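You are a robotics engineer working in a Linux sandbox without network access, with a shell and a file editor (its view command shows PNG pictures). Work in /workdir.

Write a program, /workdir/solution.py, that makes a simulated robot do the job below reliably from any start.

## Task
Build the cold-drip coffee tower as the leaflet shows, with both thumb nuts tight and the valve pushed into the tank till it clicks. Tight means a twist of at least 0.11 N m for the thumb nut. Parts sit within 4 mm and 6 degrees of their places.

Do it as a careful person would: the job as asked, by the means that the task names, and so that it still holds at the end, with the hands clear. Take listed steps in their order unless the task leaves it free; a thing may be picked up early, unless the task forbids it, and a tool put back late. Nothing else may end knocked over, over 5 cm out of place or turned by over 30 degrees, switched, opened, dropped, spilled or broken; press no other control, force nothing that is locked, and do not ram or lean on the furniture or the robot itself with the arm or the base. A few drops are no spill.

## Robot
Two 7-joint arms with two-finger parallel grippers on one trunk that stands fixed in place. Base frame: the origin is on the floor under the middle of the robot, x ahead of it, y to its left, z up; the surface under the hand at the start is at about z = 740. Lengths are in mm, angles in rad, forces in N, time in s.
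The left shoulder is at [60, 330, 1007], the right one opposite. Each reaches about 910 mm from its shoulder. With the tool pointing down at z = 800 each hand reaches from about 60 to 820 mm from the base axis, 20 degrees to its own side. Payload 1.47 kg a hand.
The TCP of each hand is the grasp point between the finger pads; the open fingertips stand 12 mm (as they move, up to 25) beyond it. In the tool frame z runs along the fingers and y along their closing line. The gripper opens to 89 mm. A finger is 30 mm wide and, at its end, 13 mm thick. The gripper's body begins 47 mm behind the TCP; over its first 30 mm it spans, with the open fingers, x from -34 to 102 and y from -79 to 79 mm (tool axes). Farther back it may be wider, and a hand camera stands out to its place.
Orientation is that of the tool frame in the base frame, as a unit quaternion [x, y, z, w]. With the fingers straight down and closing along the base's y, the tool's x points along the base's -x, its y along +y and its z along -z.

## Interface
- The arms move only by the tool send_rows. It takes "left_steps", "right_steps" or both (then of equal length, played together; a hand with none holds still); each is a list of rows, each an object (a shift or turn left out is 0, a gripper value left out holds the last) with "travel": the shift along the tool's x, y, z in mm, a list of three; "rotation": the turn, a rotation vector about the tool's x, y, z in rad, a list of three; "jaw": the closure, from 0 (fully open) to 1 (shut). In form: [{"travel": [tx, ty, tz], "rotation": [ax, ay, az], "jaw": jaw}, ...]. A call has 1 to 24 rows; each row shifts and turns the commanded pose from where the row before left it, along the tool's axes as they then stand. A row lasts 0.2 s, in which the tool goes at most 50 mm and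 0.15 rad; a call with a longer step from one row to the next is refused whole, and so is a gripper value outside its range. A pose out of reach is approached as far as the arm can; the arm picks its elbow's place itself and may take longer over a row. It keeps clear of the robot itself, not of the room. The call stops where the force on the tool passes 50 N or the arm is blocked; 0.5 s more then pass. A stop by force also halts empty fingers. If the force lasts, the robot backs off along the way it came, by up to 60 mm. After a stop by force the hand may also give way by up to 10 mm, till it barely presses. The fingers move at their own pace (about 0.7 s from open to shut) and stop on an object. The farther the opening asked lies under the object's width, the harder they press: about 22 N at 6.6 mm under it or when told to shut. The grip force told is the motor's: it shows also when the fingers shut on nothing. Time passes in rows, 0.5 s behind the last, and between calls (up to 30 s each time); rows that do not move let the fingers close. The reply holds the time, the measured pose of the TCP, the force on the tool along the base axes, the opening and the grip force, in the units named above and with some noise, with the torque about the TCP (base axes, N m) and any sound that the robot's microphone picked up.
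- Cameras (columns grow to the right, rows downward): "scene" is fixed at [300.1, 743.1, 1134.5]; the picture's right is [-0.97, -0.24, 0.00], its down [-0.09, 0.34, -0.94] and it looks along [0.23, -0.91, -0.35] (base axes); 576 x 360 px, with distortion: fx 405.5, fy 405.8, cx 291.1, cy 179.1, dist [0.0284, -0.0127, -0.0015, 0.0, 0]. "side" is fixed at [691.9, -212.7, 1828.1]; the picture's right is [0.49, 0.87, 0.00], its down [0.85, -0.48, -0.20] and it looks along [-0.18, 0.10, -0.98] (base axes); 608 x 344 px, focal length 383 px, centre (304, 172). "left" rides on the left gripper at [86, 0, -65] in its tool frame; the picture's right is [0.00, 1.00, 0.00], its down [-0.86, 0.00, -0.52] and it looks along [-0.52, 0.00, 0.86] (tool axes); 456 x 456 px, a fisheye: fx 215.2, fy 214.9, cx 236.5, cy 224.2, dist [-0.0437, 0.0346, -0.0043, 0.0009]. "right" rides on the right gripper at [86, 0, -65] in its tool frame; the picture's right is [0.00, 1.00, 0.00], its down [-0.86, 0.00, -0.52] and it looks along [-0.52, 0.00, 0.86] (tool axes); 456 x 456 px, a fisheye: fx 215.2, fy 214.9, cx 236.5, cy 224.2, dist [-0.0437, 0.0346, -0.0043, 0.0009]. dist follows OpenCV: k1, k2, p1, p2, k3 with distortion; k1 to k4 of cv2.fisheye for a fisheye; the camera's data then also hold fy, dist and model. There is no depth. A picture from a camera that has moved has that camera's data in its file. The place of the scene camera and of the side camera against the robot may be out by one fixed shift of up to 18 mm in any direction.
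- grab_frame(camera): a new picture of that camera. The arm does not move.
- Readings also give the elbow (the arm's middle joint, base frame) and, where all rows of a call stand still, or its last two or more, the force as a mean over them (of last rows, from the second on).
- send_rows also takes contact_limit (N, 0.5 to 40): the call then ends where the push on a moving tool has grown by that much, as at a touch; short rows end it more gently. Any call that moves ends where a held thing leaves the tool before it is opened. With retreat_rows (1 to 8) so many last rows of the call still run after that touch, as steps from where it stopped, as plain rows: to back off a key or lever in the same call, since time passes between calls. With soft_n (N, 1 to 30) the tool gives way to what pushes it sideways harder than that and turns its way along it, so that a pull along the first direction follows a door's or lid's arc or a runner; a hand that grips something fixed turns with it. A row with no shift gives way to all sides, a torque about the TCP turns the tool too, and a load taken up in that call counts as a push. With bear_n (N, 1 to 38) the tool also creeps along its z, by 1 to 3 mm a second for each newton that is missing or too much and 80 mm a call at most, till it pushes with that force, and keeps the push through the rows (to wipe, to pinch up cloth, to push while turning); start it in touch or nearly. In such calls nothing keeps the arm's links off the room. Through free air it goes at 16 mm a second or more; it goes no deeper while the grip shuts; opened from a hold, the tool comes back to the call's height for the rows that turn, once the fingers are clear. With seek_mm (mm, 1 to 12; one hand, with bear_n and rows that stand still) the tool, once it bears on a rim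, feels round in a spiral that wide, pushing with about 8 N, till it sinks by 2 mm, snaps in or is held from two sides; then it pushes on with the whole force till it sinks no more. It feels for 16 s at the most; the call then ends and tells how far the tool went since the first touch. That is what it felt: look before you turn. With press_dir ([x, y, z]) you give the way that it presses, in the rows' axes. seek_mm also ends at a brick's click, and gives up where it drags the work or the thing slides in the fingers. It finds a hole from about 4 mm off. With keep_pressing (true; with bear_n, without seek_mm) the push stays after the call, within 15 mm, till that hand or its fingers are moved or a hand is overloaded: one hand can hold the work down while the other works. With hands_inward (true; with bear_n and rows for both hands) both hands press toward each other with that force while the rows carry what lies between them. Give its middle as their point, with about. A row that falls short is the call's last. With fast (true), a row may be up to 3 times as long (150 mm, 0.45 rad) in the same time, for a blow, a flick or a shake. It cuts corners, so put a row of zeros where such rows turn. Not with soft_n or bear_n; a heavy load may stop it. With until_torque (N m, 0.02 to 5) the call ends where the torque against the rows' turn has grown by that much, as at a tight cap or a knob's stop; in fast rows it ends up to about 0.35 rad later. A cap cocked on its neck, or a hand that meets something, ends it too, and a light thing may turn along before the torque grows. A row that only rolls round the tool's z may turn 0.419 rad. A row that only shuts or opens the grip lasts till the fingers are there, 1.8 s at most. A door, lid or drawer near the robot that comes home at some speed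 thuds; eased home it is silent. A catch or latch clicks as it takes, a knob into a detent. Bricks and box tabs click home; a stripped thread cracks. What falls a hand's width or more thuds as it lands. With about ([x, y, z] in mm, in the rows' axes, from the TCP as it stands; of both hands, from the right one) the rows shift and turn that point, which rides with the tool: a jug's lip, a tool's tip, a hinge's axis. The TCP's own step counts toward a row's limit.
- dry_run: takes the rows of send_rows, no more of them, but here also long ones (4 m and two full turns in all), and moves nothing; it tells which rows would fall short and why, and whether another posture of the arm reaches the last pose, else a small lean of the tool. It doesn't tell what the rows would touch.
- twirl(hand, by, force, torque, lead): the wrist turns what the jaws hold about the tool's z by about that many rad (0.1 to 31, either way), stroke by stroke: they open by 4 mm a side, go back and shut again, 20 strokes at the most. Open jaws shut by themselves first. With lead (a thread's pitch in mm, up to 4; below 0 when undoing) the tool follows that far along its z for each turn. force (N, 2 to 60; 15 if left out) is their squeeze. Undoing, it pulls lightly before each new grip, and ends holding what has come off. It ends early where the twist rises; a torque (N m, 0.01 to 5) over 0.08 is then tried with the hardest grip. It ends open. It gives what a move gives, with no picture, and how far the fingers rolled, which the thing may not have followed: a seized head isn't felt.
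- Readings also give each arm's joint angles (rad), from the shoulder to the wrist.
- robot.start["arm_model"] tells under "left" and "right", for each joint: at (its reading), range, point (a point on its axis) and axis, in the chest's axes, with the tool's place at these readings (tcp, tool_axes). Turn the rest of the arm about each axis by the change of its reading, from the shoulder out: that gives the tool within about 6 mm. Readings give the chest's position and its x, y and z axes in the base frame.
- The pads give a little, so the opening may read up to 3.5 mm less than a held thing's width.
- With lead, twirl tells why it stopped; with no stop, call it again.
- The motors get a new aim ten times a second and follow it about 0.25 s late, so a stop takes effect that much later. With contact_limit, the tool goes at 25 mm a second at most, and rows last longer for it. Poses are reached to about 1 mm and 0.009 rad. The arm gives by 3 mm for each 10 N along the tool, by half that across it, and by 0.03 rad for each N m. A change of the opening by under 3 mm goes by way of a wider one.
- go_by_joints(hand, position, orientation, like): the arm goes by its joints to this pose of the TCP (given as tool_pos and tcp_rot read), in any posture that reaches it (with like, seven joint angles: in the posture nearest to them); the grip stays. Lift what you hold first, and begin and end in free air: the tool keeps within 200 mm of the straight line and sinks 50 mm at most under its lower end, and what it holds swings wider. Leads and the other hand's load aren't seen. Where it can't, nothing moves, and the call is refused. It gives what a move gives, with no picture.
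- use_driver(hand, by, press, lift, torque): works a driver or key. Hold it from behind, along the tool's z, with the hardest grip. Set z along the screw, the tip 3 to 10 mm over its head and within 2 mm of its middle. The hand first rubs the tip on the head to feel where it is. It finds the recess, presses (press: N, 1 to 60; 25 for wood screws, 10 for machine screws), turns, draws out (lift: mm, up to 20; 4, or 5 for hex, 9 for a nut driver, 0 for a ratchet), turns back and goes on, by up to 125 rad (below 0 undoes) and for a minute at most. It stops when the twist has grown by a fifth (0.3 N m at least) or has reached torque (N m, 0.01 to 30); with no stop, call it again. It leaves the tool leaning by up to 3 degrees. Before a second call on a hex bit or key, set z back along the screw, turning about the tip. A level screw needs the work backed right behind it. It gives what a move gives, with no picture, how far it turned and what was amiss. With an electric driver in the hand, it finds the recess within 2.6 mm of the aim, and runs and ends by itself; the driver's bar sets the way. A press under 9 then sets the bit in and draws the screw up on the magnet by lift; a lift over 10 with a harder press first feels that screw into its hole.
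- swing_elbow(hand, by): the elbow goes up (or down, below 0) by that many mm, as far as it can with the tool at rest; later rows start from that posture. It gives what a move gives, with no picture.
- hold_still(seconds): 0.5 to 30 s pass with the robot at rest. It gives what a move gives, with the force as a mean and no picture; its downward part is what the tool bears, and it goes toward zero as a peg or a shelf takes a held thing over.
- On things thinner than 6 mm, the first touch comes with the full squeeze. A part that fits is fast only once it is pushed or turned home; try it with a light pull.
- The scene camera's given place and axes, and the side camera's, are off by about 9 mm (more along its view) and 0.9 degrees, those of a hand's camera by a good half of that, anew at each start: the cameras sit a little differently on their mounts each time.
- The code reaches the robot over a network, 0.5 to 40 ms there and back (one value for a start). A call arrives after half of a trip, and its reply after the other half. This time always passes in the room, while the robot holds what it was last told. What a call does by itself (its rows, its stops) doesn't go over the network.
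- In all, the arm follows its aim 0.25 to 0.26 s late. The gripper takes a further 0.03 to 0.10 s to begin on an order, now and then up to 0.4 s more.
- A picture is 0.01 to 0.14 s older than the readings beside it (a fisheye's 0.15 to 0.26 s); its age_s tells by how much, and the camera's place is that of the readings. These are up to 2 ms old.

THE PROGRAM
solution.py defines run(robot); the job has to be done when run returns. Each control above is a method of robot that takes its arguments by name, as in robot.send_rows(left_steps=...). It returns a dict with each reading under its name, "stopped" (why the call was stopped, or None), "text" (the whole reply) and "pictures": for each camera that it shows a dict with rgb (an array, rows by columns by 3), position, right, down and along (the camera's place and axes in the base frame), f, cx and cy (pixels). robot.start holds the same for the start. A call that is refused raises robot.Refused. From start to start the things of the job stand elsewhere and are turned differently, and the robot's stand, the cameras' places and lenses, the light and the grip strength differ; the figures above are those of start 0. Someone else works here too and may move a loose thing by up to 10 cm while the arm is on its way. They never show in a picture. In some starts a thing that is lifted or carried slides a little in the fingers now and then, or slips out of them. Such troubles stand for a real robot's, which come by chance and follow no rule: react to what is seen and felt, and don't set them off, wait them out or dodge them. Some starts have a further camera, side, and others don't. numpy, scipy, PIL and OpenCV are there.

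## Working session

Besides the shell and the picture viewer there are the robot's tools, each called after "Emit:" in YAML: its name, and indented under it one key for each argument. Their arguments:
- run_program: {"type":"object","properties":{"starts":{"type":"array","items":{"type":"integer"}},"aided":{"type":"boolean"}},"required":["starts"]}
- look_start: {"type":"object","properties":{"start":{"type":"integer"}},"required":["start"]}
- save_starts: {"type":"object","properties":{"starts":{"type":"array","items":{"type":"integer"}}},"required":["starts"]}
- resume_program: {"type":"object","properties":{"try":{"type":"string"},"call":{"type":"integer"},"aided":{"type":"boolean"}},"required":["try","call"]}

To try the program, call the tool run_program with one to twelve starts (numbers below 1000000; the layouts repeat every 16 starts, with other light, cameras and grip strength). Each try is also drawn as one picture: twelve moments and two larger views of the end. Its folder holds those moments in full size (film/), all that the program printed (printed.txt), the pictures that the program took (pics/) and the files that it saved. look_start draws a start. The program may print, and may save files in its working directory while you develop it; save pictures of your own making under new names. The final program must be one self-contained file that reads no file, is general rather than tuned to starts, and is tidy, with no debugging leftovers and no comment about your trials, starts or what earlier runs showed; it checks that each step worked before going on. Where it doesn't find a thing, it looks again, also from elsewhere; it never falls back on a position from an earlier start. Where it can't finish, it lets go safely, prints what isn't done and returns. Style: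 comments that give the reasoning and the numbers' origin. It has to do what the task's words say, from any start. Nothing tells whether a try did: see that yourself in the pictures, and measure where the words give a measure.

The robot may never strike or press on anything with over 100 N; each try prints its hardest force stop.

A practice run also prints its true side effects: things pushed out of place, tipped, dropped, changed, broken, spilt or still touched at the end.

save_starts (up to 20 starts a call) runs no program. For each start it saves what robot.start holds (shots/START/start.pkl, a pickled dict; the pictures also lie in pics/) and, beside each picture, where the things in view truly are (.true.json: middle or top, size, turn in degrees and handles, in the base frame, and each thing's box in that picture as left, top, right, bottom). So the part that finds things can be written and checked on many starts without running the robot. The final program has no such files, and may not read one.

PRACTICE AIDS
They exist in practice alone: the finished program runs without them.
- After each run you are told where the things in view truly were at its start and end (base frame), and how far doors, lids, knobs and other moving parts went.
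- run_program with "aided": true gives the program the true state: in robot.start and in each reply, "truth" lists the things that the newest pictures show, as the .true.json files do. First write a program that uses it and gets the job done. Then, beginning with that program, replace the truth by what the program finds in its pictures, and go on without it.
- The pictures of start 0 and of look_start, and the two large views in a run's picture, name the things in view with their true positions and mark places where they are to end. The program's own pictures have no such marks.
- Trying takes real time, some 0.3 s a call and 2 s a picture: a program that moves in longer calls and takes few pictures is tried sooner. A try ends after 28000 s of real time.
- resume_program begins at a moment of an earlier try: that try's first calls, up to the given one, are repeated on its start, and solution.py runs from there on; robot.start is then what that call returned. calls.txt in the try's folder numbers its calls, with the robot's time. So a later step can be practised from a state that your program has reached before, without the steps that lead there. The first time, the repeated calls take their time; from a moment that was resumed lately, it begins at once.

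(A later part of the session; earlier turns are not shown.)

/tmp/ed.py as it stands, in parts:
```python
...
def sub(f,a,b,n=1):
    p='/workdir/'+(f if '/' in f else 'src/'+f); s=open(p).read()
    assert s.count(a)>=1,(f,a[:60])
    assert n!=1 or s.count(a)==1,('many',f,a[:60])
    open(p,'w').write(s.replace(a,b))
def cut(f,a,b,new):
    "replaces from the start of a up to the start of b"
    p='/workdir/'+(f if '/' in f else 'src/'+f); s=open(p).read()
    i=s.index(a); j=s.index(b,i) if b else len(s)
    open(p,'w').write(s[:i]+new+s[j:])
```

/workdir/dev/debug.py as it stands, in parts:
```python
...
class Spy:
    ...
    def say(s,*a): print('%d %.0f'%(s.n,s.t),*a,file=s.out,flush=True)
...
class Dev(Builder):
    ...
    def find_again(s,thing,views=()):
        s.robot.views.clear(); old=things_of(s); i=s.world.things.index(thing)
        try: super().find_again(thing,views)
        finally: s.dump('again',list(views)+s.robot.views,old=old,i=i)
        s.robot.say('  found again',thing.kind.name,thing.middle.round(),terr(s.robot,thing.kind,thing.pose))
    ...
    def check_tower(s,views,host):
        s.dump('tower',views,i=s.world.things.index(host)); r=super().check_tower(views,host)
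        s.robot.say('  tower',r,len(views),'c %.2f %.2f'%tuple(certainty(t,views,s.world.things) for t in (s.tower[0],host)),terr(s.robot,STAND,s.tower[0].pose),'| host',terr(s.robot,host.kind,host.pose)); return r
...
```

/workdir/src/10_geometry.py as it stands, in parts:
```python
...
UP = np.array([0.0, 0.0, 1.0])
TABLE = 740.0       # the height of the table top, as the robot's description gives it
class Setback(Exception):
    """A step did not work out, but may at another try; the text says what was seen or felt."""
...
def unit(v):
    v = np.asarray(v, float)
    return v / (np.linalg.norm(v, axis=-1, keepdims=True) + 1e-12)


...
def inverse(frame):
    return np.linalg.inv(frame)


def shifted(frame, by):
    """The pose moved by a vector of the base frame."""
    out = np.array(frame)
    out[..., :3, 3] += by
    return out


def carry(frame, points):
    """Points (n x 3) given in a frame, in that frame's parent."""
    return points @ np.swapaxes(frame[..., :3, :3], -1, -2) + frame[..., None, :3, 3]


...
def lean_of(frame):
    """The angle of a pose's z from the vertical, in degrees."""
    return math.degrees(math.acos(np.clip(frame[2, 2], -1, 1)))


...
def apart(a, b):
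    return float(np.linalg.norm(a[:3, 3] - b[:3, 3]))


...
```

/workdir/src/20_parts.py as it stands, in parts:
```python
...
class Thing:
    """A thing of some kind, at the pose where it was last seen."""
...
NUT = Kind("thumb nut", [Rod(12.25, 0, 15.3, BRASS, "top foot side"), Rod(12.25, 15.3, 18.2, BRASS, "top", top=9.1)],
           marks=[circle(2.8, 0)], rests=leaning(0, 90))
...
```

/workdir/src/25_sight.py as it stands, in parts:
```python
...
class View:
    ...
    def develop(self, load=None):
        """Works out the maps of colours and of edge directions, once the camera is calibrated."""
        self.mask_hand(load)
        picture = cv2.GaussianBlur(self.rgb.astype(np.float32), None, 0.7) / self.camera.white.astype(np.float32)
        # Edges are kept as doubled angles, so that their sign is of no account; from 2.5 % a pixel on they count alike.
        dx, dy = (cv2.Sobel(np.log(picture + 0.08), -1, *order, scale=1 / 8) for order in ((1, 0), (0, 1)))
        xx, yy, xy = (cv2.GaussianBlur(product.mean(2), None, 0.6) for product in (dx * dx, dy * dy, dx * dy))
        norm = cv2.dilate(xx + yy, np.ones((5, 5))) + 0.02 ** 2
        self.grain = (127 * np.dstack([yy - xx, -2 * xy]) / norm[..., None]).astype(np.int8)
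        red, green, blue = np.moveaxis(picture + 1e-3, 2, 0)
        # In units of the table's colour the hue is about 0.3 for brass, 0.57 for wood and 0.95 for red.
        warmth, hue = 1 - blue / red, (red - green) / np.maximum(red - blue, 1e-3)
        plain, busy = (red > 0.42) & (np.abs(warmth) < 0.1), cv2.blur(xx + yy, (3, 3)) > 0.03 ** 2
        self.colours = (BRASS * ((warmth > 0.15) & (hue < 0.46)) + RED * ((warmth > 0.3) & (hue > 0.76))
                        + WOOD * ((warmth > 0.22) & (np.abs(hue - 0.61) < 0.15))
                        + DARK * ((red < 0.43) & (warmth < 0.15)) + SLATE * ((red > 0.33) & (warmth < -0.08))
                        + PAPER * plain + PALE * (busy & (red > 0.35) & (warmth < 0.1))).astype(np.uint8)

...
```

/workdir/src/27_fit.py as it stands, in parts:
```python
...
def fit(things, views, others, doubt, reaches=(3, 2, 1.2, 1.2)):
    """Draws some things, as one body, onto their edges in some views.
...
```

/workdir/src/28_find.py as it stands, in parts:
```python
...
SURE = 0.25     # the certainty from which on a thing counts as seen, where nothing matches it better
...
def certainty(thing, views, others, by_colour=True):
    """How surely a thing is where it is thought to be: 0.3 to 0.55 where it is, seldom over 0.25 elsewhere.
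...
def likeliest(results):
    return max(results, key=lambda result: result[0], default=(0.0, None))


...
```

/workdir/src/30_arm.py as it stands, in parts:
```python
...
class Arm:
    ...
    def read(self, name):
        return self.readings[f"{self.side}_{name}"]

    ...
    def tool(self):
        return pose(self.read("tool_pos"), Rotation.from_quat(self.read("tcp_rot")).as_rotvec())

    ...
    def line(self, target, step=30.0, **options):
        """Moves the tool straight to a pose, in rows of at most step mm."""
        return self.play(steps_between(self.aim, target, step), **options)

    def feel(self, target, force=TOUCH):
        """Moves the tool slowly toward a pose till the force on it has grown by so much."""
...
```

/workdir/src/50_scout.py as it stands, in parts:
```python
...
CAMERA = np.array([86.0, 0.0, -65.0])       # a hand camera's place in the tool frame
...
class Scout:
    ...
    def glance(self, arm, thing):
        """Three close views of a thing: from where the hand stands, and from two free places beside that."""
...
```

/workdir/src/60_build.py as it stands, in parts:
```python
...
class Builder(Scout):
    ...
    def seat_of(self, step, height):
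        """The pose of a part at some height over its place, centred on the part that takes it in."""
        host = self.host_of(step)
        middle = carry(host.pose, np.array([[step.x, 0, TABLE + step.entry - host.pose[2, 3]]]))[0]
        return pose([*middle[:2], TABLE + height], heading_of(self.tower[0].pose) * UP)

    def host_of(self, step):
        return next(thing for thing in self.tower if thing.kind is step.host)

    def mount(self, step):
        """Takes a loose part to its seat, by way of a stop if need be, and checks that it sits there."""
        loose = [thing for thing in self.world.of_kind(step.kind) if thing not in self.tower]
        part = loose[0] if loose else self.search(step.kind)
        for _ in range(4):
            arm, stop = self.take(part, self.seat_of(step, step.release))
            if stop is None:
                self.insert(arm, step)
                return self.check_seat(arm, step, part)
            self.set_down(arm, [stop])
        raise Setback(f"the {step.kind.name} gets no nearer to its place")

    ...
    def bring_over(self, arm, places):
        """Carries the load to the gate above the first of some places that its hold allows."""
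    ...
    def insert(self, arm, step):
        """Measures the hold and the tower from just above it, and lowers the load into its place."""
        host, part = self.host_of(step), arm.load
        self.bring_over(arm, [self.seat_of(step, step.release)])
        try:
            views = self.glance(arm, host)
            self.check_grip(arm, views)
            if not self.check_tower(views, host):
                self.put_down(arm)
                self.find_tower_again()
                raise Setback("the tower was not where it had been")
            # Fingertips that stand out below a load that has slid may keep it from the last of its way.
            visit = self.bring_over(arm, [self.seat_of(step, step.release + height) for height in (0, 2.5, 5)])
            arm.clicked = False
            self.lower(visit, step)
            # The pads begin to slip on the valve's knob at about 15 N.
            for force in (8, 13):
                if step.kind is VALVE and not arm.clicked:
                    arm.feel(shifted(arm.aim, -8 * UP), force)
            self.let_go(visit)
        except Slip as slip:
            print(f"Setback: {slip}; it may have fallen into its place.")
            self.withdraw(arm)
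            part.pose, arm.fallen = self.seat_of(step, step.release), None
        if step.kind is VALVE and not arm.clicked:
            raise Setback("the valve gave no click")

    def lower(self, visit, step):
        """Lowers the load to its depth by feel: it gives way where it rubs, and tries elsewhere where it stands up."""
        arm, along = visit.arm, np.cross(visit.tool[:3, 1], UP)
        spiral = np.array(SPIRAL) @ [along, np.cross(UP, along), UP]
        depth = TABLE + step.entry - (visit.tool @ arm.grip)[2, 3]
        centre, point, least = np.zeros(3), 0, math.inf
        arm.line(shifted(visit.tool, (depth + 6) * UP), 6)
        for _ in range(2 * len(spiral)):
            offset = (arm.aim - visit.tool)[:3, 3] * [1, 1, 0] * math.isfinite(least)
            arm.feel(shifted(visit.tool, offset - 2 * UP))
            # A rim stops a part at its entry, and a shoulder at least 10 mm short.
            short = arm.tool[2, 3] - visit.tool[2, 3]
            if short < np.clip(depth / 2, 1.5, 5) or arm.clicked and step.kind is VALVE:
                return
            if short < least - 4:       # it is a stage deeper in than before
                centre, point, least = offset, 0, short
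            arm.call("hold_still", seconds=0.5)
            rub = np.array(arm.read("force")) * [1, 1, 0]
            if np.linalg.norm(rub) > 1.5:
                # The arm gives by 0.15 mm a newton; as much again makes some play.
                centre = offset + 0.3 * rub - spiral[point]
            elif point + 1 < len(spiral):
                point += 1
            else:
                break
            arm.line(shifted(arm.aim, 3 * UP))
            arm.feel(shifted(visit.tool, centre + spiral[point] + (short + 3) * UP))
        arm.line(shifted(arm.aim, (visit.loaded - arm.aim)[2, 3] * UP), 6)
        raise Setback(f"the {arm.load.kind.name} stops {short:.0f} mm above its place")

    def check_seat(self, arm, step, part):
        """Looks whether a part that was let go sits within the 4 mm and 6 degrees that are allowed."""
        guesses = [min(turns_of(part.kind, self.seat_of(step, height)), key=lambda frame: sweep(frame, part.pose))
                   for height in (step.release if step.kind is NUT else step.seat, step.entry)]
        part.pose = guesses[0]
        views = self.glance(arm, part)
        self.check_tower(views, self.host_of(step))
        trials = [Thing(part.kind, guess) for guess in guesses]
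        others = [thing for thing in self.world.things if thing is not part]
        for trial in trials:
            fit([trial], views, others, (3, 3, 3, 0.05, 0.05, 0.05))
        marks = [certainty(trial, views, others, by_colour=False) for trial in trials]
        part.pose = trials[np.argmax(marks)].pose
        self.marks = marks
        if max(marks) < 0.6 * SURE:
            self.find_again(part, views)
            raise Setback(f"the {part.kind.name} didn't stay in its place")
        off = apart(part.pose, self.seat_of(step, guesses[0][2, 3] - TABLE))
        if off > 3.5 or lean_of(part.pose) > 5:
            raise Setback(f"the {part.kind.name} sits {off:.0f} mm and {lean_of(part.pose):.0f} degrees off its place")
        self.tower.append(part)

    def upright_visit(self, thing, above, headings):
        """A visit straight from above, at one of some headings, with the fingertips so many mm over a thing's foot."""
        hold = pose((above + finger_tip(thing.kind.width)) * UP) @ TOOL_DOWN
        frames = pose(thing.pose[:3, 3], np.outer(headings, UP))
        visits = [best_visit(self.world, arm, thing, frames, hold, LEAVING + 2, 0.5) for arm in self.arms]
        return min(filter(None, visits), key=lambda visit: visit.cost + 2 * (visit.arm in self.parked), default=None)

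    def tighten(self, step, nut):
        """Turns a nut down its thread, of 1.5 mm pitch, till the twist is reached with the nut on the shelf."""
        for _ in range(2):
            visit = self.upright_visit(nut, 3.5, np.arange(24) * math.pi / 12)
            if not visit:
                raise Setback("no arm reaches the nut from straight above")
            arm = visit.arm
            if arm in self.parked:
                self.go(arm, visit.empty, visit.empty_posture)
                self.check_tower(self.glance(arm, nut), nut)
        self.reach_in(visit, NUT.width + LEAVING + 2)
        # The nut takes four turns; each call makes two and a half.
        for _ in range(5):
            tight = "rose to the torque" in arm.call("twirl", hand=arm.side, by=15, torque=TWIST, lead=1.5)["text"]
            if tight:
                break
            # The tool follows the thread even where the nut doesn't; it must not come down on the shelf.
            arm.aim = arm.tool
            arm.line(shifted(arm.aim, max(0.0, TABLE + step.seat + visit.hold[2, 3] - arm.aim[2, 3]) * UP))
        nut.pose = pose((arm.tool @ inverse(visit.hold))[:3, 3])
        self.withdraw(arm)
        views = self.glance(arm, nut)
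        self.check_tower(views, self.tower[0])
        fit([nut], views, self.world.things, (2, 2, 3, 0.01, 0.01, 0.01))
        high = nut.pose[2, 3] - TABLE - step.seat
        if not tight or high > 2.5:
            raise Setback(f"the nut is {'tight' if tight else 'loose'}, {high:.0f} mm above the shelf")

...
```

```bash
cd /workdir; cat dev/mk.sh dev/debug.py dev/lg.sh dev/ed.py dev/dd.py; ls dev; ls runs; df -h /workdir | tail -1
```

```text
# usage: mk.sh [final | "('run',call,laststep)"]
cd /workdir
if [ "$1" = final ]; then cat src/*.py > solution.py; else (cat src/*.py; echo "RESUME=${1:-None}"; cat dev/debug.py) > solution.py; fi
python -c "import ast;ast.parse(open('solution.py').read())" && wc -l solution.py

# ======================= development only
import pickle,time,os,sys,traceback
np.set_printoptions(precision=1,suppress=True,linewidth=200)
cv2.setNumThreads(1)
NAMES={'drip stand':STAND,'small carafe':CARAFE,'oak shelf':OAK_SHELF,'grounds chamber':CHAMBER,'filter disc':FILTER,'drip spreader':SPREADER,'black shelf':BLACK_SHELF,'thumb nut':NUT,'water tank':TANK,'drip valve':VALVE,'tank lid':LID,'glassware board':GLASS_BOARD,'shelf board':SHELF_BOARD,'tower leaflet':LEAFLET,'scrap tray':TRAY}
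KN={k:n for n,k in NAMES.items()}
class Spy:
    def __init__(s,r,n0=0): s.r=r; s.start=r.start; s.Refused=r.Refused; s.n=n0; s.truth=[]; s.t=0; s.bad=0; s.views=[]; s.out=open('log.txt','w')
    def __getattr__(s,name):
        def f(**k):
            rep=getattr(s.r,name)(**k); s.n+=1; s.t=rep.get('time_s',s.t)
            if rep.get('truth'): s.truth=rep['truth']
            if name=='grab_frame': s.pic=rep['pictures'][k['camera']]
            for l in rep['text'].split('\n'):
                if l.startswith(('heard','fingers rolled')) or l.startswith('stopped') and 'contact_limit' not in k: s.say('   ',name,l[:150])
            if name=='go_by_joints': s.say('    adopt')
            return rep
        return f
    def say(s,*a): print('%d %.0f'%(s.n,s.t),*a,file=s.out,flush=True)
def terr(spy,kind,frame):
    c=[t for t in spy.truth if NAMES.get(t['name']) is kind]
    if not c: return '?'
    m=frame[:3,:3]@kind.middle+frame[:3,3]; t=min(c,key=lambda t:np.linalg.norm(m-t['centre']))
    s='err %s tilt %.0f/%d'%(m-t['centre'],lean_of(frame),t['tilt'])
    if not kind.round: s+=' yaw %.1f'%((math.degrees(heading_of(frame))-t['yaw']+45)%90-45)
    return s
def things_of(b): return [(KN.get(t.kind),t.pose) for t in b.world.things]
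class Dev(Builder):
    def dump(s,tag,views,**k):
        s.nd=getattr(s,'nd',0)+1
        pickle.dump(dict(tag=tag,views=[v.raw for v in views],things=things_of(s),tower=[s.world.things.index(t) for t in s.tower if t in s.world.things],**k),open('d%03d_%s.pkl'%(s.nd,tag),'wb'))
    def view(s,arm):
        v=super().view(arm); p=dict(s.robot.pic); p['rgb']=cv2.imencode('.png',p['rgb'])[1]
        v.raw=dict(pic=p,tool=v.tool,gap=v.gap,side=arm.side,mount=v.camera.mount,white=v.camera.white,truth=s.robot.truth,load=arm.load and (KN[arm.load.kind],arm.grip))
        s.robot.views.append(v); return v
    def travel(s,arm,target,posture):
        try: super().travel(arm,target,posture)
        finally:
            if np.abs(arm.joints-posture)[3:].max()>.5 or sweep(arm.tool,target)>7: s.robot.say('    astray',arm.side,np.array2string(arm.joints,precision=2),np.array2string(posture,precision=2),'%.1f'%sweep(arm.tool,target))
    def survey(s):
        if RESUME: return
        super().survey(); s.dump('survey',s.robot.views); T={}
        for v in s.robot.views:
            for t in v.raw['truth']: T[t['name'],round(t['centre'][0]/8),round(t['centre'][1]/8)]=t
        s.robot.truth=list(T.values()); s.robot.views.clear()
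        for t in s.world.things: s.robot.say('survey',t.kind.name,t.middle.round(),terr(s.robot,t.kind,t.pose))
    def confirm(s,thing,views):
        s.dump('confirm',views,i=s.world.things.index(thing)); log.clear(); r=super().confirm(thing,views)
        s.robot.say('  confirm',r,len(views),[(round(float(m),2),round(lean_of(x.pose))) for m,x in log if m],terr(s.robot,thing.kind,thing.pose)); return r
    def strays(s,views):
        r=super().strays(views)
        for t in r: s.robot.say('  stray',t.kind.name,terr(s.robot,t.kind,t.pose))
        return r
    def find_again(s,thing,views=()):
        s.robot.views.clear(); old=things_of(s); i=s.world.things.index(thing)
        try: super().find_again(thing,views)
        finally: s.dump('again',list(views)+s.robot.views,old=old,i=i)
        s.robot.say('  found again',thing.kind.name,thing.middle.round(),terr(s.robot,thing.kind,thing.pose))
    def check_grip(s,arm,views):
        s.dump('grip',views); g=arm.grip; super().check_grip(arm,views); k=arm.load.kind
        m=lambda G:G[:3,:3]@k.middle+G[:3,3]
        s.robot.say('  grip change',m(arm.grip)-m(g),np.degrees(turn_between(g,arm.grip)),'c %.2f'%certainty(Thing(k,arm.grip),[v.from_hand() for v in views],[]),terr(s.robot,k,arm.tool@arm.grip),'| prior',terr(s.robot,k,arm.tool@g))
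    def check_tower(s,views,host):
        s.dump('tower',views,i=s.world.things.index(host)); r=super().check_tower(views,host)
        s.robot.say('  tower',r,len(views),'c %.2f %.2f'%tuple(certainty(t,views,s.world.things) for t in (s.tower[0],host)),terr(s.robot,STAND,s.tower[0].pose),'| host',terr(s.robot,host.kind,host.pose)); return r
    def grasp(s,v,part):
        h=v.hold; s.robot.say('  grasp',v.arm.side,'slant %.0f'%math.degrees(math.atan2(-h[0,2],-h[2,2])),'roll %.0f'%math.degrees(math.asin(h[1,2])),'hold',h[:3,3],'cost %.1f'%v.cost,v.arm.joints)
        super().grasp(v,part); s.robot.say('  held gap',v.arm.gap)
    def set_down(s,arm,places):
        s.robot.say('  set down',places[0][:3,3]); super().set_down(arm,places)
    def let_go(s,v):
        s.robot.say('  let go: off plan',(v.arm.tool-v.tool)[:3,3],'pokes',getattr(v.arm,'pokes',[])); v.arm.pokes=[]; super().let_go(v)
    def check_seat(s,arm,step,part):
        s.marks=[]; s.robot.views.clear()
        try: super().check_seat(arm,step,part)
        finally: s.robot.say('  seat',np.array2string(np.array(s.marks),precision=2),terr(s.robot,part.kind,part.pose),'z %.1f'%(part.pose[2,3]-TABLE),'cpu %.0f'%time.process_time())
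    def tighten(s,step,nut):
        s.checkpoint('tighten')
        try: super().tighten(step,nut)
        finally: s.robot.say('  nut',terr(s.robot,NUT,nut.pose),'z %.1f'%(nut.pose[2,3]-TABLE))
    def checkpoint(s,name):
        s.robot.say('==',name); s.robot.views.clear()
        pickle.dump(dict(things=things_of(s),tower=[s.world.things.index(t) for t in s.tower],done=len(s.done),front=s.world.front,parked=[a.side for a in s.parked],
            cams=[(s.cameras[a].mount,s.cameras[a].white) for a in s.arms]),open('state%d.pkl'%s.robot.n,'wb'))
    def bring_in_reach(s):
        s.checkpoint('reach'); super().bring_in_reach()
    def mount(s,step):
        s.checkpoint(step.kind.name); return super().mount(step)
_play=Arm.play
def play(s,poses,**o):
    r=_play(s,poses,**o)
    if s.load and 'contact_limit' in o: s.pokes=getattr(s,'pokes',[])+[round(float((s.tool@s.grip)[2,3]-TABLE),1)]
    return r
Arm.play=play
_print=print
def run(robot):
    global print
    spy=Spy(robot,RESUME[1] if RESUME else 0); t0=time.time()
    def print(*a,**k):
        if 'file' in k: return _print(*a,**k)
        spy.say('##',*a)
        if 'in place' not in a[0]: _print(*a,**k); spy.bad+=1
        else: spy.bad=0
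        if spy.bad>7: raise KeyError('dev guard')
    b=Dev(spy)
    try:
        if RESUME:
            st=pickle.load(open('/workdir/runs/%s/state%d.pkl'%RESUME[:2],'rb'))
            b.world.things=[Thing(NAMES[n],p) for n,p in st['things']]; b.tower=[b.world.things[i] for i in st['tower']]; b.done=list(STEPS[:st['done']]); b.world.front=st['front']
            b.parked={a for a in b.arms if a.side in st['parked']}
            for a,(m,w) in zip(b.arms,st['cams']): b.cameras[a].mount,b.cameras[a].white=m,w
            if not st['done']: b.persist(b.bring_in_reach)
            for step in STEPS[st['done']:RESUME[2]]:
                b.persist(b.carry_out,step)
                b.done.append(step)
        else: b.build()
    except (Setback,robot.Refused) as e: print('Giving up: %s'%e); spy.say(traceback.format_exc())
    except Exception: _print(traceback.format_exc()[-700:]); spy.say(traceback.format_exc()); return
    b.finish(); _print('sim %.0f real %.0f cpu %.0f'%(spy.t,time.time()-t0,time.process_time()))
for s in "$@"; do echo "=== $s"; grep -v -e '^  File' -e '^    ' -e ' survey ' -e 'is in place' -e '^Trace' -e '^$' -e '^Setback' /workdir/runs/$s/log.txt | uniq | cut -c1-190; done
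import re
def sub(f,a,b,n=1):
    p='/workdir/'+(f if '/' in f else 'src/'+f); s=open(p).read()
    assert s.count(a)>=1,(f,a[:60])
    assert n!=1 or s.count(a)==1,('many',f,a[:60])
    open(p,'w').write(s.replace(a,b))
def cut(f,a,b,new):
    "replaces from the start of a up to the start of b"
    p='/workdir/'+(f if '/' in f else 'src/'+f); s=open(p).read()
    i=s.index(a); j=s.index(b,i) if b else len(s)
    open(p,'w').write(s[:i]+new+s[j:])
"loads dumps of the dev build"
exec(open('/workdir/dev/t14.py').read().split("if __name__")[0])
def undump(path):
    d=pickle.load(open(path if path[0]=='/' else '/workdir/runs/'+path,'rb')); cams={}; views=[]
    for r in d['views']:
        p=dict(r['pic']); p['rgb']=cv2.imdecode(p['rgb'],1)
        cam=cams.setdefault(r['side'],Camera(p))
        if r['white'] is not None: cam.mount,cam.white=r['mount'],r['white']
        v=View(cam,p,r['tool'],r['gap']); v.truth=r['truth']; v.side=r['side']; v.load=r['load'] and Thing(NAMES[r['load'][0]],r['load'][1]); views.append(v)
    for v in views: v.develop(v.load)
    things=[Thing(NAMES[n],p) for n,p in d['things'] if n]
    return d,views,things
def sheet(name,rows):
    save(name,np.vstack([np.hstack(r) for r in rows]))
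__pycache__
ba.py
base.py
cam.py
collect.py
data.py
dd.py
debug.py
ed.py
ev.sh
g1.py
g2.py
g3.py
g4.py
g5.py
g6.py
g7.py
g8.py
kin.py
lab.py
lay.py
lg.sh
mk.sh
t1.py
t10.py
t11.py
t12.py
t13.py
t14.py
t15.py
t16.py
t2.py
t3.py
t4.py
t5.py
t6.py
t7.py
t8.py
t9.py
truth.py
002_start0
003_start0
004_start0
005_start9
006_start9
007_start25
008_start25
009_start25
009_start41
009_start41.cal
010_start0
010_start3
010_start7
011_start16
011_start17
011_start18
011_start19
011_start20
011_start21
011_start22
011_start23
011_start24
011_start26
011_start27
011_start28
012_start29
012_start30
012_start31
012_start57
013_start16
013_start17
013_start18
013_start19
013_start20
013_start21
013_start22
013_start23
013_start24
013_start25
013_start26
013_start27
014_start16
014_start23
014_start25
015_start16
015_start19
015_start23
015_start25
015_start26
016_start25
017_start25
018_start25
019_start25
020_start16
020_start25
021_start16
021_start18
021_start19
021_start23
021_start25
021_start26
/dev/vda        252G  3.9G   78G   5% /
```

```bash
cd /workdir; cat > /tmp/e1.py <<'EOF'
exec(open('/workdir/dev/ed.py').read())
f='60_build.py'
cut(f,'    def check_seat(self','    def upright_visit','''    def check_seat(self, arm, step, part, height):
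        """Looks whether a part sits at a height over its place, within the 4 mm and 6 degrees that are allowed."""
        part.pose = self.seat_of(step, height)
        views = self.glance(arm, part)
        self.check_tower(views, self.host_of(step))
        others, results = [thing for thing in self.world.things if thing is not part], []
        for guess in sorted({step.seat, step.release, step.entry}):
            trial = Thing(part.kind, self.seat_of(step, guess))
            fit([trial], views, others, (3, 3, 3, 0.05, 0.05, 0.05))
            # Upright sides match at any height, so the one that the arm has felt counts for a little more.
            results.append((certainty(trial, views, others, by_colour=False) * (1.15 if guess == height else 1), trial))
        mark, seen = likeliest(results)
        self.marks = [mark for mark, _ in results]
        part.pose = seen.pose
        if mark < 0.6 * SURE:
            del self.tower[len(self.done) + 1:]
            self.find_again(part, views)
            raise Setback(f"the {part.kind.name} didn't stay in its place")
        off = apart(part.pose, self.seat_of(step, height))
        if off > 4 or lean_of(part.pose) > 6:
            raise Setback(f"the {part.kind.name} sits {off:.0f} mm and {lean_of(part.pose):.0f} degrees off its place")

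''')
sub(f,'''                return self.check_seat(arm, step, part)
''','''                self.check_seat(arm, step, part, step.release if step.kind is NUT else step.seat)
                return self.tower.append(part)
''')
cut(f,'''        views = self.glance(arm, nut)
        self.check_tower(views, self.tower[0])''','    def bring_in_reach','''        self.check_seat(arm, step, nut, step.seat)
        if not tight:
            raise Setback("the nut doesn't get tight")

''')
sub(f,'''            visit = self.bring_over(arm, [self.seat_of(step, step.release + height) for height in (0, 2.5, 5)])
            arm.clicked = False
''','''            places = [self.seat_of(step, step.release + height) for height in (0, 2.5, 5)]
            if step.kind is NUT:
                self.feel_grip(self.bring_over(arm, places), step)
            visit, arm.clicked = self.bring_over(arm, places), False
''')
sub(f,'''    def lower(self, visit, step):''','''    def feel_grip(self, visit, step):
        """Corrects a nut's place in the fingers by setting it on the rod's end, 7 mm beside its bore.

        A nut sinks only 6 mm onto its rod, and its distance from the camera is about as much in doubt.
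        """
        arm = visit.arm
        beside = shifted(visit.tool, 7 * visit.tool[:3, 1] + (TABLE + step.entry - (visit.tool @ arm.grip)[2, 3]) * UP)
        arm.line(shifted(beside, 9 * UP), 6)
        touched = arm.feel(shifted(beside, -7 * UP))["stopped"]
        nut = arm.tool @ arm.grip
        error, sight = TABLE + step.entry - nut[2, 3], unit(nut[:3, 3] - carry(arm.tool, CAMERA[None])[0])
        if touched and abs(error) > 1.5:
            way = UP + 7 * sight[2] * sight     # the variance is 7 times as great along the line of sight
            arm.grip = inverse(arm.tool) @ shifted(nut, error * way / way[2])
        arm.line(visit.loaded, 6)

    def lower(self, visit, step):''')
sub('dev/debug.py','''    def check_seat(s,arm,step,part):
        s.marks=[]; s.robot.views.clear()
        try: super().check_seat(arm,step,part)''','''    def feel_grip(s,v,step):
        g=v.arm.grip; super().feel_grip(v,step); s.robot.say('  felt grip',(v.arm.grip-g)[:3,3],v.arm.pokes); v.arm.pokes=[]
    def check_seat(s,arm,step,part,height):
        s.marks=[]; s.robot.views.clear()
        try: super().check_seat(arm,step,part,height)''')
sub('25_sight.py','from 2.5 % a pixel on','from 2 % a pixel on')
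EOF
python /tmp/e1.py; bash dev/mk.sh
```

```text
2132 solution.py
```

Emit:
run_program:
  starts: [16,18,19,23,25,26]
  aided: true

```text
start 16: the program ran to its end; ended at 1462 s after 679 calls; force stops 0; side effects: none; picture: runs/022_start16/film.png
truly, at the start (base frame, mm): drip stand middle [528.0, -130.0, 864.0], turned -90.0 degrees; small carafe middle [456.0, -346.0, 785.0], turned 100.0 degrees; oak shelf middle [537.0, 128.0, 765.0], turned -94.0 degrees; grounds chamber middle [672.0, -462.0, 783.0], turned 26.0 degrees; filter disc middle [604.0, -542.0, 759.0], turned -161.0 degrees; drip spreader middle [481.0, -555.0, 748.0], turned -45.0 degrees; black shelf middle [632.0, 121.0, 765.0], turned -94.0 degrees; water tank middle [647.0, -181.0, 788.0], turned 44.0 degrees; tank lid middle [384.0, 279.0, 753.0], turned 72.0 degrees; thumb nut middle [599.0, 260.0, 752.0], turned 171.0 degrees; thumb nut middle [491.0, 249.0, 757.0], turned -106.0 degrees; drip valve middle [585.0, -445.0, 809.0], turned -90.0 degrees; glassware board middle [525.0, -385.0, 762.0], turned -90.0 degrees; shelf board middle [522.0, 129.0, 750.0], turned -94.0 degrees
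truly, at the end (base frame, mm): drip stand middle [527.0, -130.0, 864.0], turned -89.0 degrees; small carafe middle [526.0, -130.0, 799.0], turned 132.0 degrees; oak shelf middle [526.0, -131.0, 880.0], turned -89.0 degrees; grounds chamber middle [527.0, -131.0, 885.0], turned 57.0 degrees; filter disc middle [526.0, -131.0, 890.0], turned -146.0 degrees; drip spreader middle [527.0, -131.0, 921.0], turned 0.0 degrees; black shelf middle [526.0, -131.0, 970.0], turned -89.0 degrees; water tank middle [526.0, -131.0, 997.0], turned 59.0 degrees; tank lid middle [526.0, -132.0, 1047.0], turned -74.0 degrees; thumb nut middle [528.0, -196.0, 985.0], turned 29.0 degrees; thumb nut middle [526.0, -64.0, 985.0], turned -46.0 degrees; drip valve middle [526.0, -131.0, 1019.0], turned -60.0 degrees
Looking for the carafe again.
Setback: the tower was not where it had been.
Setback: the right arm fell short of its goal.
The tower is built.
sim 1462 real 1418 cpu 182

start 18: the program ran to its end; ended at 1308 s after 598 calls; force stops 0; side effects: none; picture: runs/022_start18/film.png
truly, at the start (base frame, mm): drip stand middle [557.0, -139.0, 864.0], turned 95.0 degrees; small carafe middle [428.0, -342.0, 785.0], turned -18.0 degrees; oak shelf middle [488.0, 149.0, 765.0], turned -90.0 degrees; grounds chamber middle [525.0, -304.0, 783.0], turned -106.0 degrees; filter disc middle [313.0, -532.0, 759.0], turned -172.0 degrees; drip spreader middle [420.0, -559.0, 748.0], turned 118.0 degrees; black shelf middle [583.0, 150.0, 765.0], turned -90.0 degrees; water tank middle [589.0, -440.0, 796.0], turned 162.0 degrees; tank lid middle [361.0, 144.0, 756.0], turned 69.0 degrees; thumb nut middle [350.0, 241.0, 757.0], turned -179.0 degrees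; thumb nut middle [480.0, 308.0, 749.0], turned 56.0 degrees; drip valve middle [531.0, -439.0, 809.0], turned -92.0 degrees; shelf board middle [473.0, 149.0, 750.0], turned -90.0 degrees; glassware board middle [473.0, -378.0, 762.0], turned -92.0 degrees; tower leaflet middle [758.0, -64.0, 873.0], turned -88.0 degrees; scrap tray middle [535.0, 460.0, 755.0], turned -90.0 degrees
truly, at the end (base frame, mm): drip stand middle [557.0, -139.0, 864.0], turned 96.0 degrees; small carafe middle [557.0, -140.0, 799.0], turned 13.0 degrees; oak shelf middle [558.0, -139.0, 880.0], turned -84.0 degrees; grounds chamber middle [558.0, -140.0, 885.0], turned -90.0 degrees; filter disc middle [557.0, -141.0, 890.0], turned -115.0 degrees; drip spreader middle [557.0, -140.0, 921.0], turned 179.0 degrees; black shelf middle [556.0, -138.0, 970.0], turned -84.0 degrees; water tank middle [557.0, -138.0, 997.0], turned -177.0 degrees; tank lid middle [556.0, -138.0, 1047.0], turned 54.0 degrees; thumb nut middle [564.0, -205.0, 985.0], turned 58.0 degrees; thumb nut middle [550.0, -74.0, 985.0], turned 23.0 degrees; drip valve middle [557.0, -138.0, 1019.0], turned -47.0 degrees; glassware board middle [473.0, -378.0, 762.0], turned -92.0 degrees
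Looking for the filter disc again.
The tower is built.
sim 1308 real 1283 cpu 166

start 19: the program ran to its end; ended at 1478 s after 674 calls; force stops 0; side effects: none; picture: runs/022_start19/film.png
truly, at the start (base frame, mm): drip stand middle [438.0, -105.0, 864.0], turned 59.0 degrees; small carafe middle [295.0, -305.0, 782.0], turned 127.0 degrees; oak shelf middle [494.0, 166.0, 765.0], turned -89.0 degrees; grounds chamber middle [602.0, -64.0, 775.0], turned -36.0 degrees; filter disc middle [427.0, -460.0, 767.0], turned 39.0 degrees; drip spreader middle [550.0, -511.0, 754.0], turned 25.0 degrees; black shelf middle [589.0, 167.0, 765.0], turned -89.0 degrees; water tank middle [548.0, -279.0, 796.0], turned 142.0 degrees; tank lid middle [315.0, 94.0, 755.0], turned 161.0 degrees; thumb nut middle [509.0, 303.0, 753.0], turned -169.0 degrees; thumb nut middle [399.0, 251.0, 757.0], turned -142.0 degrees; drip valve middle [535.0, -445.0, 809.0], turned -90.0 degrees; scrap tray middle [535.0, 460.0, 755.0], turned -90.0 degrees; shelf board middle [479.0, 166.0, 750.0], turned -89.0 degrees; glassware board middle [475.0, -385.0, 762.0], turned -90.0 degrees; fresh cartridge middle [540.0, 668.0, 825.0], turned -90.0 degrees
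truly, at the end (base frame, mm): drip stand middle [449.0, -117.0, 864.0], turned 43.0 degrees; small carafe middle [450.0, -118.0, 799.0], turned 126.0 degrees; oak shelf middle [450.0, -117.0, 880.0], turned -137.0 degrees; grounds chamber middle [449.0, -117.0, 885.0], turned -26.0 degrees; filter disc middle [449.0, -117.0, 890.0], turned 110.0 degrees; drip spreader middle [449.0, -118.0, 921.0], turned 33.0 degrees; black shelf middle [451.0, -117.0, 970.0], turned -138.0 degrees; water tank middle [624.0, -198.0, 769.0], turned -157.0 degrees; tank lid middle [389.0, 89.0, 756.0], turned 38.0 degrees; thumb nut middle [401.0, -162.0, 985.0], turned 94.0 degrees; thumb nut middle [498.0, -73.0, 985.0], turned 153.0 degrees; drip valve middle [632.0, -218.0, 769.0], turned 23.0 degrees; glassware board middle [475.0, -385.0, 762.0], turned -90.0 degrees; fresh cartridge middle [540.0, 668.0, 825.0], turned -90.0 degrees
Looking for the grounds chamber again.
Setback: the stand is nowhere to be seen.
Setback: the stand is nowhere to be seen.
Giving up: the same step has failed again and again
Not done: tank lid.
sim 1478 real 1457 cpu 224

start 23: the program ran to its end; ended at 1441 s after 656 calls; force stops 0; side effects: none; picture: runs/022_start23/film.png
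truly, at the start (base frame, mm): drip stand middle [701.0, -114.0, 864.0], turned 172.0 degrees; small carafe middle [556.0, -254.0, 785.0], turned 89.0 degrees; oak shelf middle [693.0, 177.0, 765.0], turned -90.0 degrees; grounds chamber middle [746.0, -488.0, 775.0], turned 45.0 degrees; filter disc middle [661.0, -341.0, 767.0], turned 116.0 degrees; drip spreader middle [578.0, -507.0, 748.0], turned 148.0 degrees; black shelf middle [788.0, 177.0, 765.0], turned -90.0 degrees; water tank middle [610.0, -427.0, 796.0], turned 164.0 degrees; tank lid middle [582.0, 192.0, 756.0], turned 149.0 degrees; thumb nut middle [709.0, 349.0, 749.0], turned 45.0 degrees; thumb nut middle [503.0, 203.0, 749.0], turned -164.0 degrees; drip valve middle [735.0, -395.0, 809.0], turned -90.0 degrees; shelf board middle [678.0, 177.0, 750.0], turned -90.0 degrees
truly, at the end (base frame, mm): drip stand middle [603.0, -122.0, 864.0], turned -172.0 degrees; small carafe middle [603.0, -121.0, 799.0], turned 59.0 degrees; oak shelf middle [602.0, -123.0, 880.0], turned 8.0 degrees; grounds chamber middle [602.0, -124.0, 885.0], turned 105.0 degrees; filter disc middle [602.0, -124.0, 890.0], turned 172.0 degrees; drip spreader middle [603.0, -124.0, 921.0], turned 163.0 degrees; black shelf middle [603.0, -122.0, 970.0], turned -172.0 degrees; water tank middle [602.0, -122.0, 997.0], turned -166.0 degrees; tank lid middle [601.0, -122.0, 1047.0], turned 148.0 degrees; thumb nut middle [537.0, -131.0, 985.0], turned -49.0 degrees; thumb nut middle [668.0, -113.0, 985.0], turned 138.0 degrees; drip valve middle [602.0, -122.0, 1019.0], turned -60.0 degrees
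The tower is built.
sim 1441 real 1347 cpu 174

start 25: the program ran to its end; ended at 691 s after 382 calls; force stops 0; side effects: none; picture: runs/022_start25/film.png
truly, at the start (base frame, mm): drip stand middle [508.0, -64.0, 864.0], turned 8.0 degrees; small carafe middle [432.0, -316.0, 785.0], turned 27.0 degrees; oak shelf middle [590.0, 145.0, 765.0], turned -90.0 degrees; grounds chamber middle [664.0, -241.0, 775.0], turned 175.0 degrees; filter disc middle [449.0, -564.0, 759.0], turned 125.0 degrees; drip spreader middle [538.0, -448.0, 756.0], turned 24.0 degrees; black shelf middle [685.0, 145.0, 765.0], turned -90.0 degrees; water tank middle [569.0, -181.0, 788.0], turned 97.0 degrees; tank lid middle [488.0, 304.0, 749.0], turned 22.0 degrees; thumb nut middle [428.0, 160.0, 757.0], turned 85.0 degrees; thumb nut middle [485.0, 184.0, 757.0], turned 39.0 degrees; drip valve middle [635.0, -445.0, 809.0], turned -90.0 degrees; shelf board middle [575.0, 145.0, 750.0], turned -90.0 degrees; glassware board middle [575.0, -385.0, 762.0], turned -90.0 degrees
truly, at the end (base frame, mm): drip stand middle [508.0, -64.0, 864.0], turned 8.0 degrees; small carafe middle [509.0, -64.0, 799.0], turned 87.0 degrees; oak shelf middle [507.0, -64.0, 880.0], turned -171.0 degrees; grounds chamber middle [507.0, -63.0, 885.0], turned 172.0 degrees; filter disc middle [508.0, -63.0, 890.0], turned -177.0 degrees; drip spreader middle [508.0, -63.0, 921.0], turned 60.0 degrees; black shelf middle [673.0, 150.0, 765.0], turned -104.0 degrees; water tank middle [569.0, -181.0, 788.0], turned 97.0 degrees; tank lid middle [488.0, 304.0, 749.0], turned 22.0 degrees; thumb nut middle [428.0, 160.0, 757.0], turned 85.0 degrees; thumb nut middle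 [485.0, 184.0, 757.0], turned 39.0 degrees; drip valve middle [635.0, -445.0, 809.0], turned -90.0 degrees; shelf board middle [575.0, 145.0, 750.0], turned -90.0 degrees; scrap tray middle [635.0, 460.0, 755.0], turned -90.0 degrees; tower leaflet middle [859.0, -149.0, 873.0], turned -88.0 degrees
Setback: the oak shelf has left the fingers.
Looking for the oak shelf again.
Setback: the black shelf has left the fingers.
Looking for the black shelf again.
Setback: there is no free way for the arm.
out, step)
    ~~~~~~~~~~~~^^^^^^^^^^^^^^^^^^^^^^
  File "solution.py", line 1686, in persist
    return action(*arguments)
  File "solution.py", line 1675, in carry_out
    self.mount(step)
    ~~~~~~~~~~^^^^^^
  File "solution.py", line 2101, in mount
    s.checkpoint(step.kind.name); return super().mount(step)
    ~~~~~~~~~~~~^^^^^^^^^^^^^^^^
  File "solution.py", line 2096, in checkpoint
    pickle.dump(dict(things=things_of(s),tower=[s.world.things.index(t) for t in s.tower],done=len(s.done),front=s.world.front,parked=[a.side for a in s.parked],
                                                ~~~~~~~~~~~~~~~~~~~~^^^
ValueError: <<run_path>.Thing object at 0x7f7b8050b710> is not in list

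start 26: the program ran to its end; ended at 1347 s after 619 calls; force stops 0; side effects: none; picture: runs/022_start26/film.png
truly, at the start (base frame, mm): drip stand middle [468.0, -52.0, 864.0], turned 86.0 degrees; small carafe middle [514.0, -331.0, 785.0], turned 174.0 degrees; oak shelf middle [540.0, 195.0, 765.0], turned -90.0 degrees; grounds chamber middle [562.0, -485.0, 764.0], turned 28.0 degrees; filter disc middle [587.0, -299.0, 767.0], turned 99.0 degrees; drip spreader middle [684.0, -479.0, 748.0], turned 49.0 degrees; black shelf middle [635.0, 195.0, 765.0], turned -90.0 degrees; water tank middle [619.0, -205.0, 796.0], turned -28.0 degrees; tank lid middle [445.0, 176.0, 756.0], turned 69.0 degrees; thumb nut middle [450.0, 323.0, 754.0], turned -173.0 degrees; thumb nut middle [353.0, 134.0, 753.0], turned 69.0 degrees; drip valve middle [594.0, -363.0, 809.0], turned -87.0 degrees; glassware board middle [530.0, -306.0, 762.0], turned -87.0 degrees; shelf board middle [525.0, 195.0, 750.0], turned -90.0 degrees
truly, at the end (base frame, mm): drip stand middle [448.0, -62.0, 864.0], turned 100.0 degrees; small carafe middle [448.0, -61.0, 799.0], turned 174.0 degrees; oak shelf middle [448.0, -62.0, 880.0], turned -80.0 degrees; grounds chamber middle [448.0, -63.0, 885.0], turned -4.0 degrees; filter disc middle [448.0, -64.0, 890.0], turned -162.0 degrees; drip spreader middle [448.0, -63.0, 921.0], turned 78.0 degrees; black shelf middle [449.0, -62.0, 970.0], turned -80.0 degrees; water tank middle [448.0, -61.0, 997.0], turned -28.0 degrees; tank lid middle [448.0, -61.0, 1047.0], turned 39.0 degrees; thumb nut middle [459.0, -127.0, 985.0], turned 170.0 degrees; thumb nut middle [437.0, 3.0, 985.0], turned 67.0 degrees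; drip valve middle [448.0, -61.0, 1019.0], turned -87.0 degrees
Setback: the tower was not where it had been.
The tower is built.
sim 1347 real 1305 cpu 162
```

```bash
cd /workdir; bash dev/lg.sh 022_start19 | tail -75
```

```text
368 675   felt grip [0. 0. 0.] [248.0]
375 683   let go: off plan [-1.4  0.2  0.4] pokes [246.6, 249.8, 242.1]
386 694   tower True 3 c 0.00 0.00 err [-0.2 -0.6 -0. ] tilt 0/0 yaw -0.4 | host err [-0.2 -0.6 -0. ] tilt 0/0 yaw -0.4
386 694   seat [0.39 0.44 0.33] err [-0.1 -0.2  0.6] tilt 1/0 z 242.5 cpu 141
386 694 == tighten
390 760     twirl fingers rolled: 14.992
392 820     twirl fingers rolled: 14.992
394 856     twirl fingers rolled: 7.54
394 856     twirl stopped: the twist at the wrist rose to the torque asked for
404 868   tower True 3 c 0.09 0.09 err [-0.4 -0.5 -0. ] tilt 0/0 yaw -0.1 | host err [-0.4 -0.5 -0. ] tilt 0/0 yaw -0.1
404 868   seat [0.47 0.42 0.23] err [-0.7 -1.1  0.6] tilt 0/0 z 236.5 cpu 143
404 868   nut err [-0.7 -1.1  0.6] tilt 0/0 z 236.5
404 868 == thumb nut
413 884   confirm True 3 [(0.26, 0), (0.31, 90), (0.29, 9), (0.28, 18), (0.3, 90), (0.32, 92), (0.25, 151)] err [-0.4 -0.2 -0.5] tilt 90/90
422 923   confirm True 3 [(0.4, 18), (0.48, 89)] err [-0.6 -0.   0. ] tilt 89/90
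422 923   grasp left slant -45 roll 0 hold [-17.6   0.   23.1] cost -7.6 [-0.5  0.2  0.   2.4  0.9  1.1 -2.5]
427 931   held gap 24.9
437 948   grip change [-3.9 -0.   2.5] [-0.  -2.7  0. ] c 0.64 err [ 4.1 -0.7  0.3] tilt 31/32 | prior err [-0.5 -0.   0.2] tilt 32/32
437 948   tower True 3 c 0.38 0.38 err [ 0.7  0.4 -0. ] tilt 0/0 yaw 0.1 | host err [ 0.7  0.4 -0. ] tilt 0/0 yaw 0.1
441 956   felt grip [0. 0. 0.] [248.7]
460 974   let go: off plan [ 2.3 -2.2  0.7] pokes [248.5, 251.4, 248.6, 251.1, 247.8, 250.8, 248.3, 251.6, 242.4]
471 986   tower True 3 c 0.46 0.46 err [ 0.5  0.4 -0. ] tilt 0/0 yaw 0.0 | host err [ 0.5  0.4 -0. ] tilt 0/0 yaw 0.0
471 986   seat [0.24 0.49 0.17] err [-0.8  0.3  0.3] tilt 1/0 z 242.2 cpu 180
471 986 == tighten
475 1053     twirl fingers rolled: 14.992
477 1112     twirl fingers rolled: 14.992
479 1149     twirl fingers rolled: 7.784
479 1149     twirl stopped: the twist at the wrist rose to the torque asked for
489 1160   tower True 3 c 0.29 0.29 err [ 0. -1. -0.] tilt 0/0 yaw -0.6 | host err [ 0. -1. -0.] tilt 0/0 yaw -0.6
489 1160   seat [0.47 0.39 0.24] err [-0.6 -0.6  0. ] tilt 1/0 z 235.9 cpu 182
489 1160   nut err [-0.6 -0.6  0. ] tilt 1/0 z 235.9
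489 1160 == water tank
499 1179   confirm True 3 [(0.44, 0)] err [0.3 0.1 0.7] tilt 0/0
499 1179   grasp right slant -0 roll 0 hold [-0.   0.  80.4] cost -10.8 [ 0.1  0.2 -0.1  2.   0.   0.9 -1.3]
504 1189   held gap 57.6
513 1202   grip change [0. 0. 0.] [0. 0. 0.] c 0.00 err [-0.2  0.1  0. ] tilt 0/0 | prior err [-0.2  0.1  0. ] tilt 0/0
513 1202   tower True 3 c 0.23 0.40 err [ 0.4 -0.3 -0. ] tilt 0/0 yaw -0.4 | host err [ 0.1 -0.3  0.4] tilt 0/0 yaw -0.6
516 1209   let go: off plan [-0.3  0.4  0.1] pokes [209.1]
527 1222   tower True 3 c 0.37 0.29 err [ 0. -0. -0.] tilt 0/0 yaw -0.4 | host err [-0.3 -0.1  0.3] tilt 0/0 yaw -0.7
527 1222   seat [0.46 0.21] err [-0.3 -0.3  0.2] tilt 0/0 z 208.6 cpu 190
527 1222 == drip valve
536 1237   confirm True 3 [(0.39, 0)] err [-0.  -0.6  0.3] tilt 0/0
536 1237   grasp right slant -0 roll 0 hold [ -0.    0.  122.4] cost -10.9 [-0.1  0.  -0.2  2.1  0.   1.  -0.3]
541 1246   held gap 11.7
551 1264   grip change [0. 0. 0.] [0. 0. 0.] c 0.47 err [-0.  -0.2 -0.7] tilt 0/0 | prior err [-0.  -0.2 -0.7] tilt 0/0
551 1264   tower True 3 c 0.43 0.43 err [-0.7 -0.3 -0. ] tilt 0/0 yaw -0.3 | host err [-1.  -0.4  0.2] tilt 0/0
554 1272     send_rows heard: snap
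554 1272   let go: off plan [ 0.   0.6 -0. ] pokes [217.0]
565 1285   tower True 3 c 0.41 0.41 err [-0.2 -0.3 -0. ] tilt 0/0 yaw -0.4 | host err [-0.2 -1.   0.3] tilt 0/0
565 1285   seat [0.44 0.22] err [ 0.  -0.7 -1.1] tilt 0/0 z 216.5 cpu 198
565 1285 == tank lid
575 1305   confirm True 3 [(0.41, 17)] err [0. 1. 1.] tilt 18/18
575 1305   grasp right slant -0 roll 0 hold [-0.   0.  28.7] cost -10.7 [ 0.7  0.3  0.3  2.2 -0.7  0.6 -0.5]
580 1312   held gap 57.7
590 1330   grip change [0. 0. 0.] [0. 0. 0.] c 0.34 err [0.3 0.  1. ] tilt 0/3 | prior err [0.3 0.  1. ] tilt 0/3
590 1330   tower False 3 c 0.00 0.36 err [-0.6 -0.8 -0. ] tilt 0/0 yaw -0.6 | host err [-0.9 -1.1  0.2] tilt 0/0
590 1330   set down [388.7  90.  748. ]
594 1341   grip change [0. 0. 0.] [0. 0. 0.] c 0.16 err [ 0.5 -0.3  0.5] tilt 0/3 | prior err [ 0.5 -0.3  0.5] tilt 0/3
596 1344   let go: off plan [-0.4  0.1  1.2] pokes [9.2]
600 1354     send_rows heard: thud, thud
617 1375 ## Setback: the stand is nowhere to be seen.
619 1383 == tank lid
628 1396   confirm True 3 [(0.42, 0), (0.27, 180)] err [-0.   0.7  0.6] tilt 0/0
628 1396   grasp right slant -0 roll 0 hold [-0.   0.  28.7] cost -10.8 [ 0.8  0.4 -0.   1.8  0.   0.9 -2.3]
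633 1404   held gap 57.2
643 1421   grip change [0. 0. 0.] [0. 0. 0.] c 0.36 err [-0.2  0.4 -0.1] tilt 0/0 | prior err [-0.2  0.4 -0.1] tilt 0/0
643 1421   tower False 3 c 0.05 0.00 err [-12.1  11.6  -0. ] tilt 0/0 yaw 14.5 | host err [-187.3   93.   228.2] tilt 0/90
643 1421   set down [388.7  90.  748. ]
646 1429   grip change [0. 0. 0.] [0. 0. 0.] c 0.23 err [ 0.5 -0.4  0.3] tilt 0/0 | prior err [ 0.5 -0.4  0.3] tilt 0/0
648 1433   let go: off plan [ 0.8  0.8 -0.2] pokes [7.8]
671 1469 ## Setback: the stand is nowhere to be seen.
671 1469 ## Giving up: the same step has failed again and again
671 1469 Traceback (most recent call last):
<run_path>.Setback: the same step has failed again and again
674 1478 ## Not done: tank lid.
```

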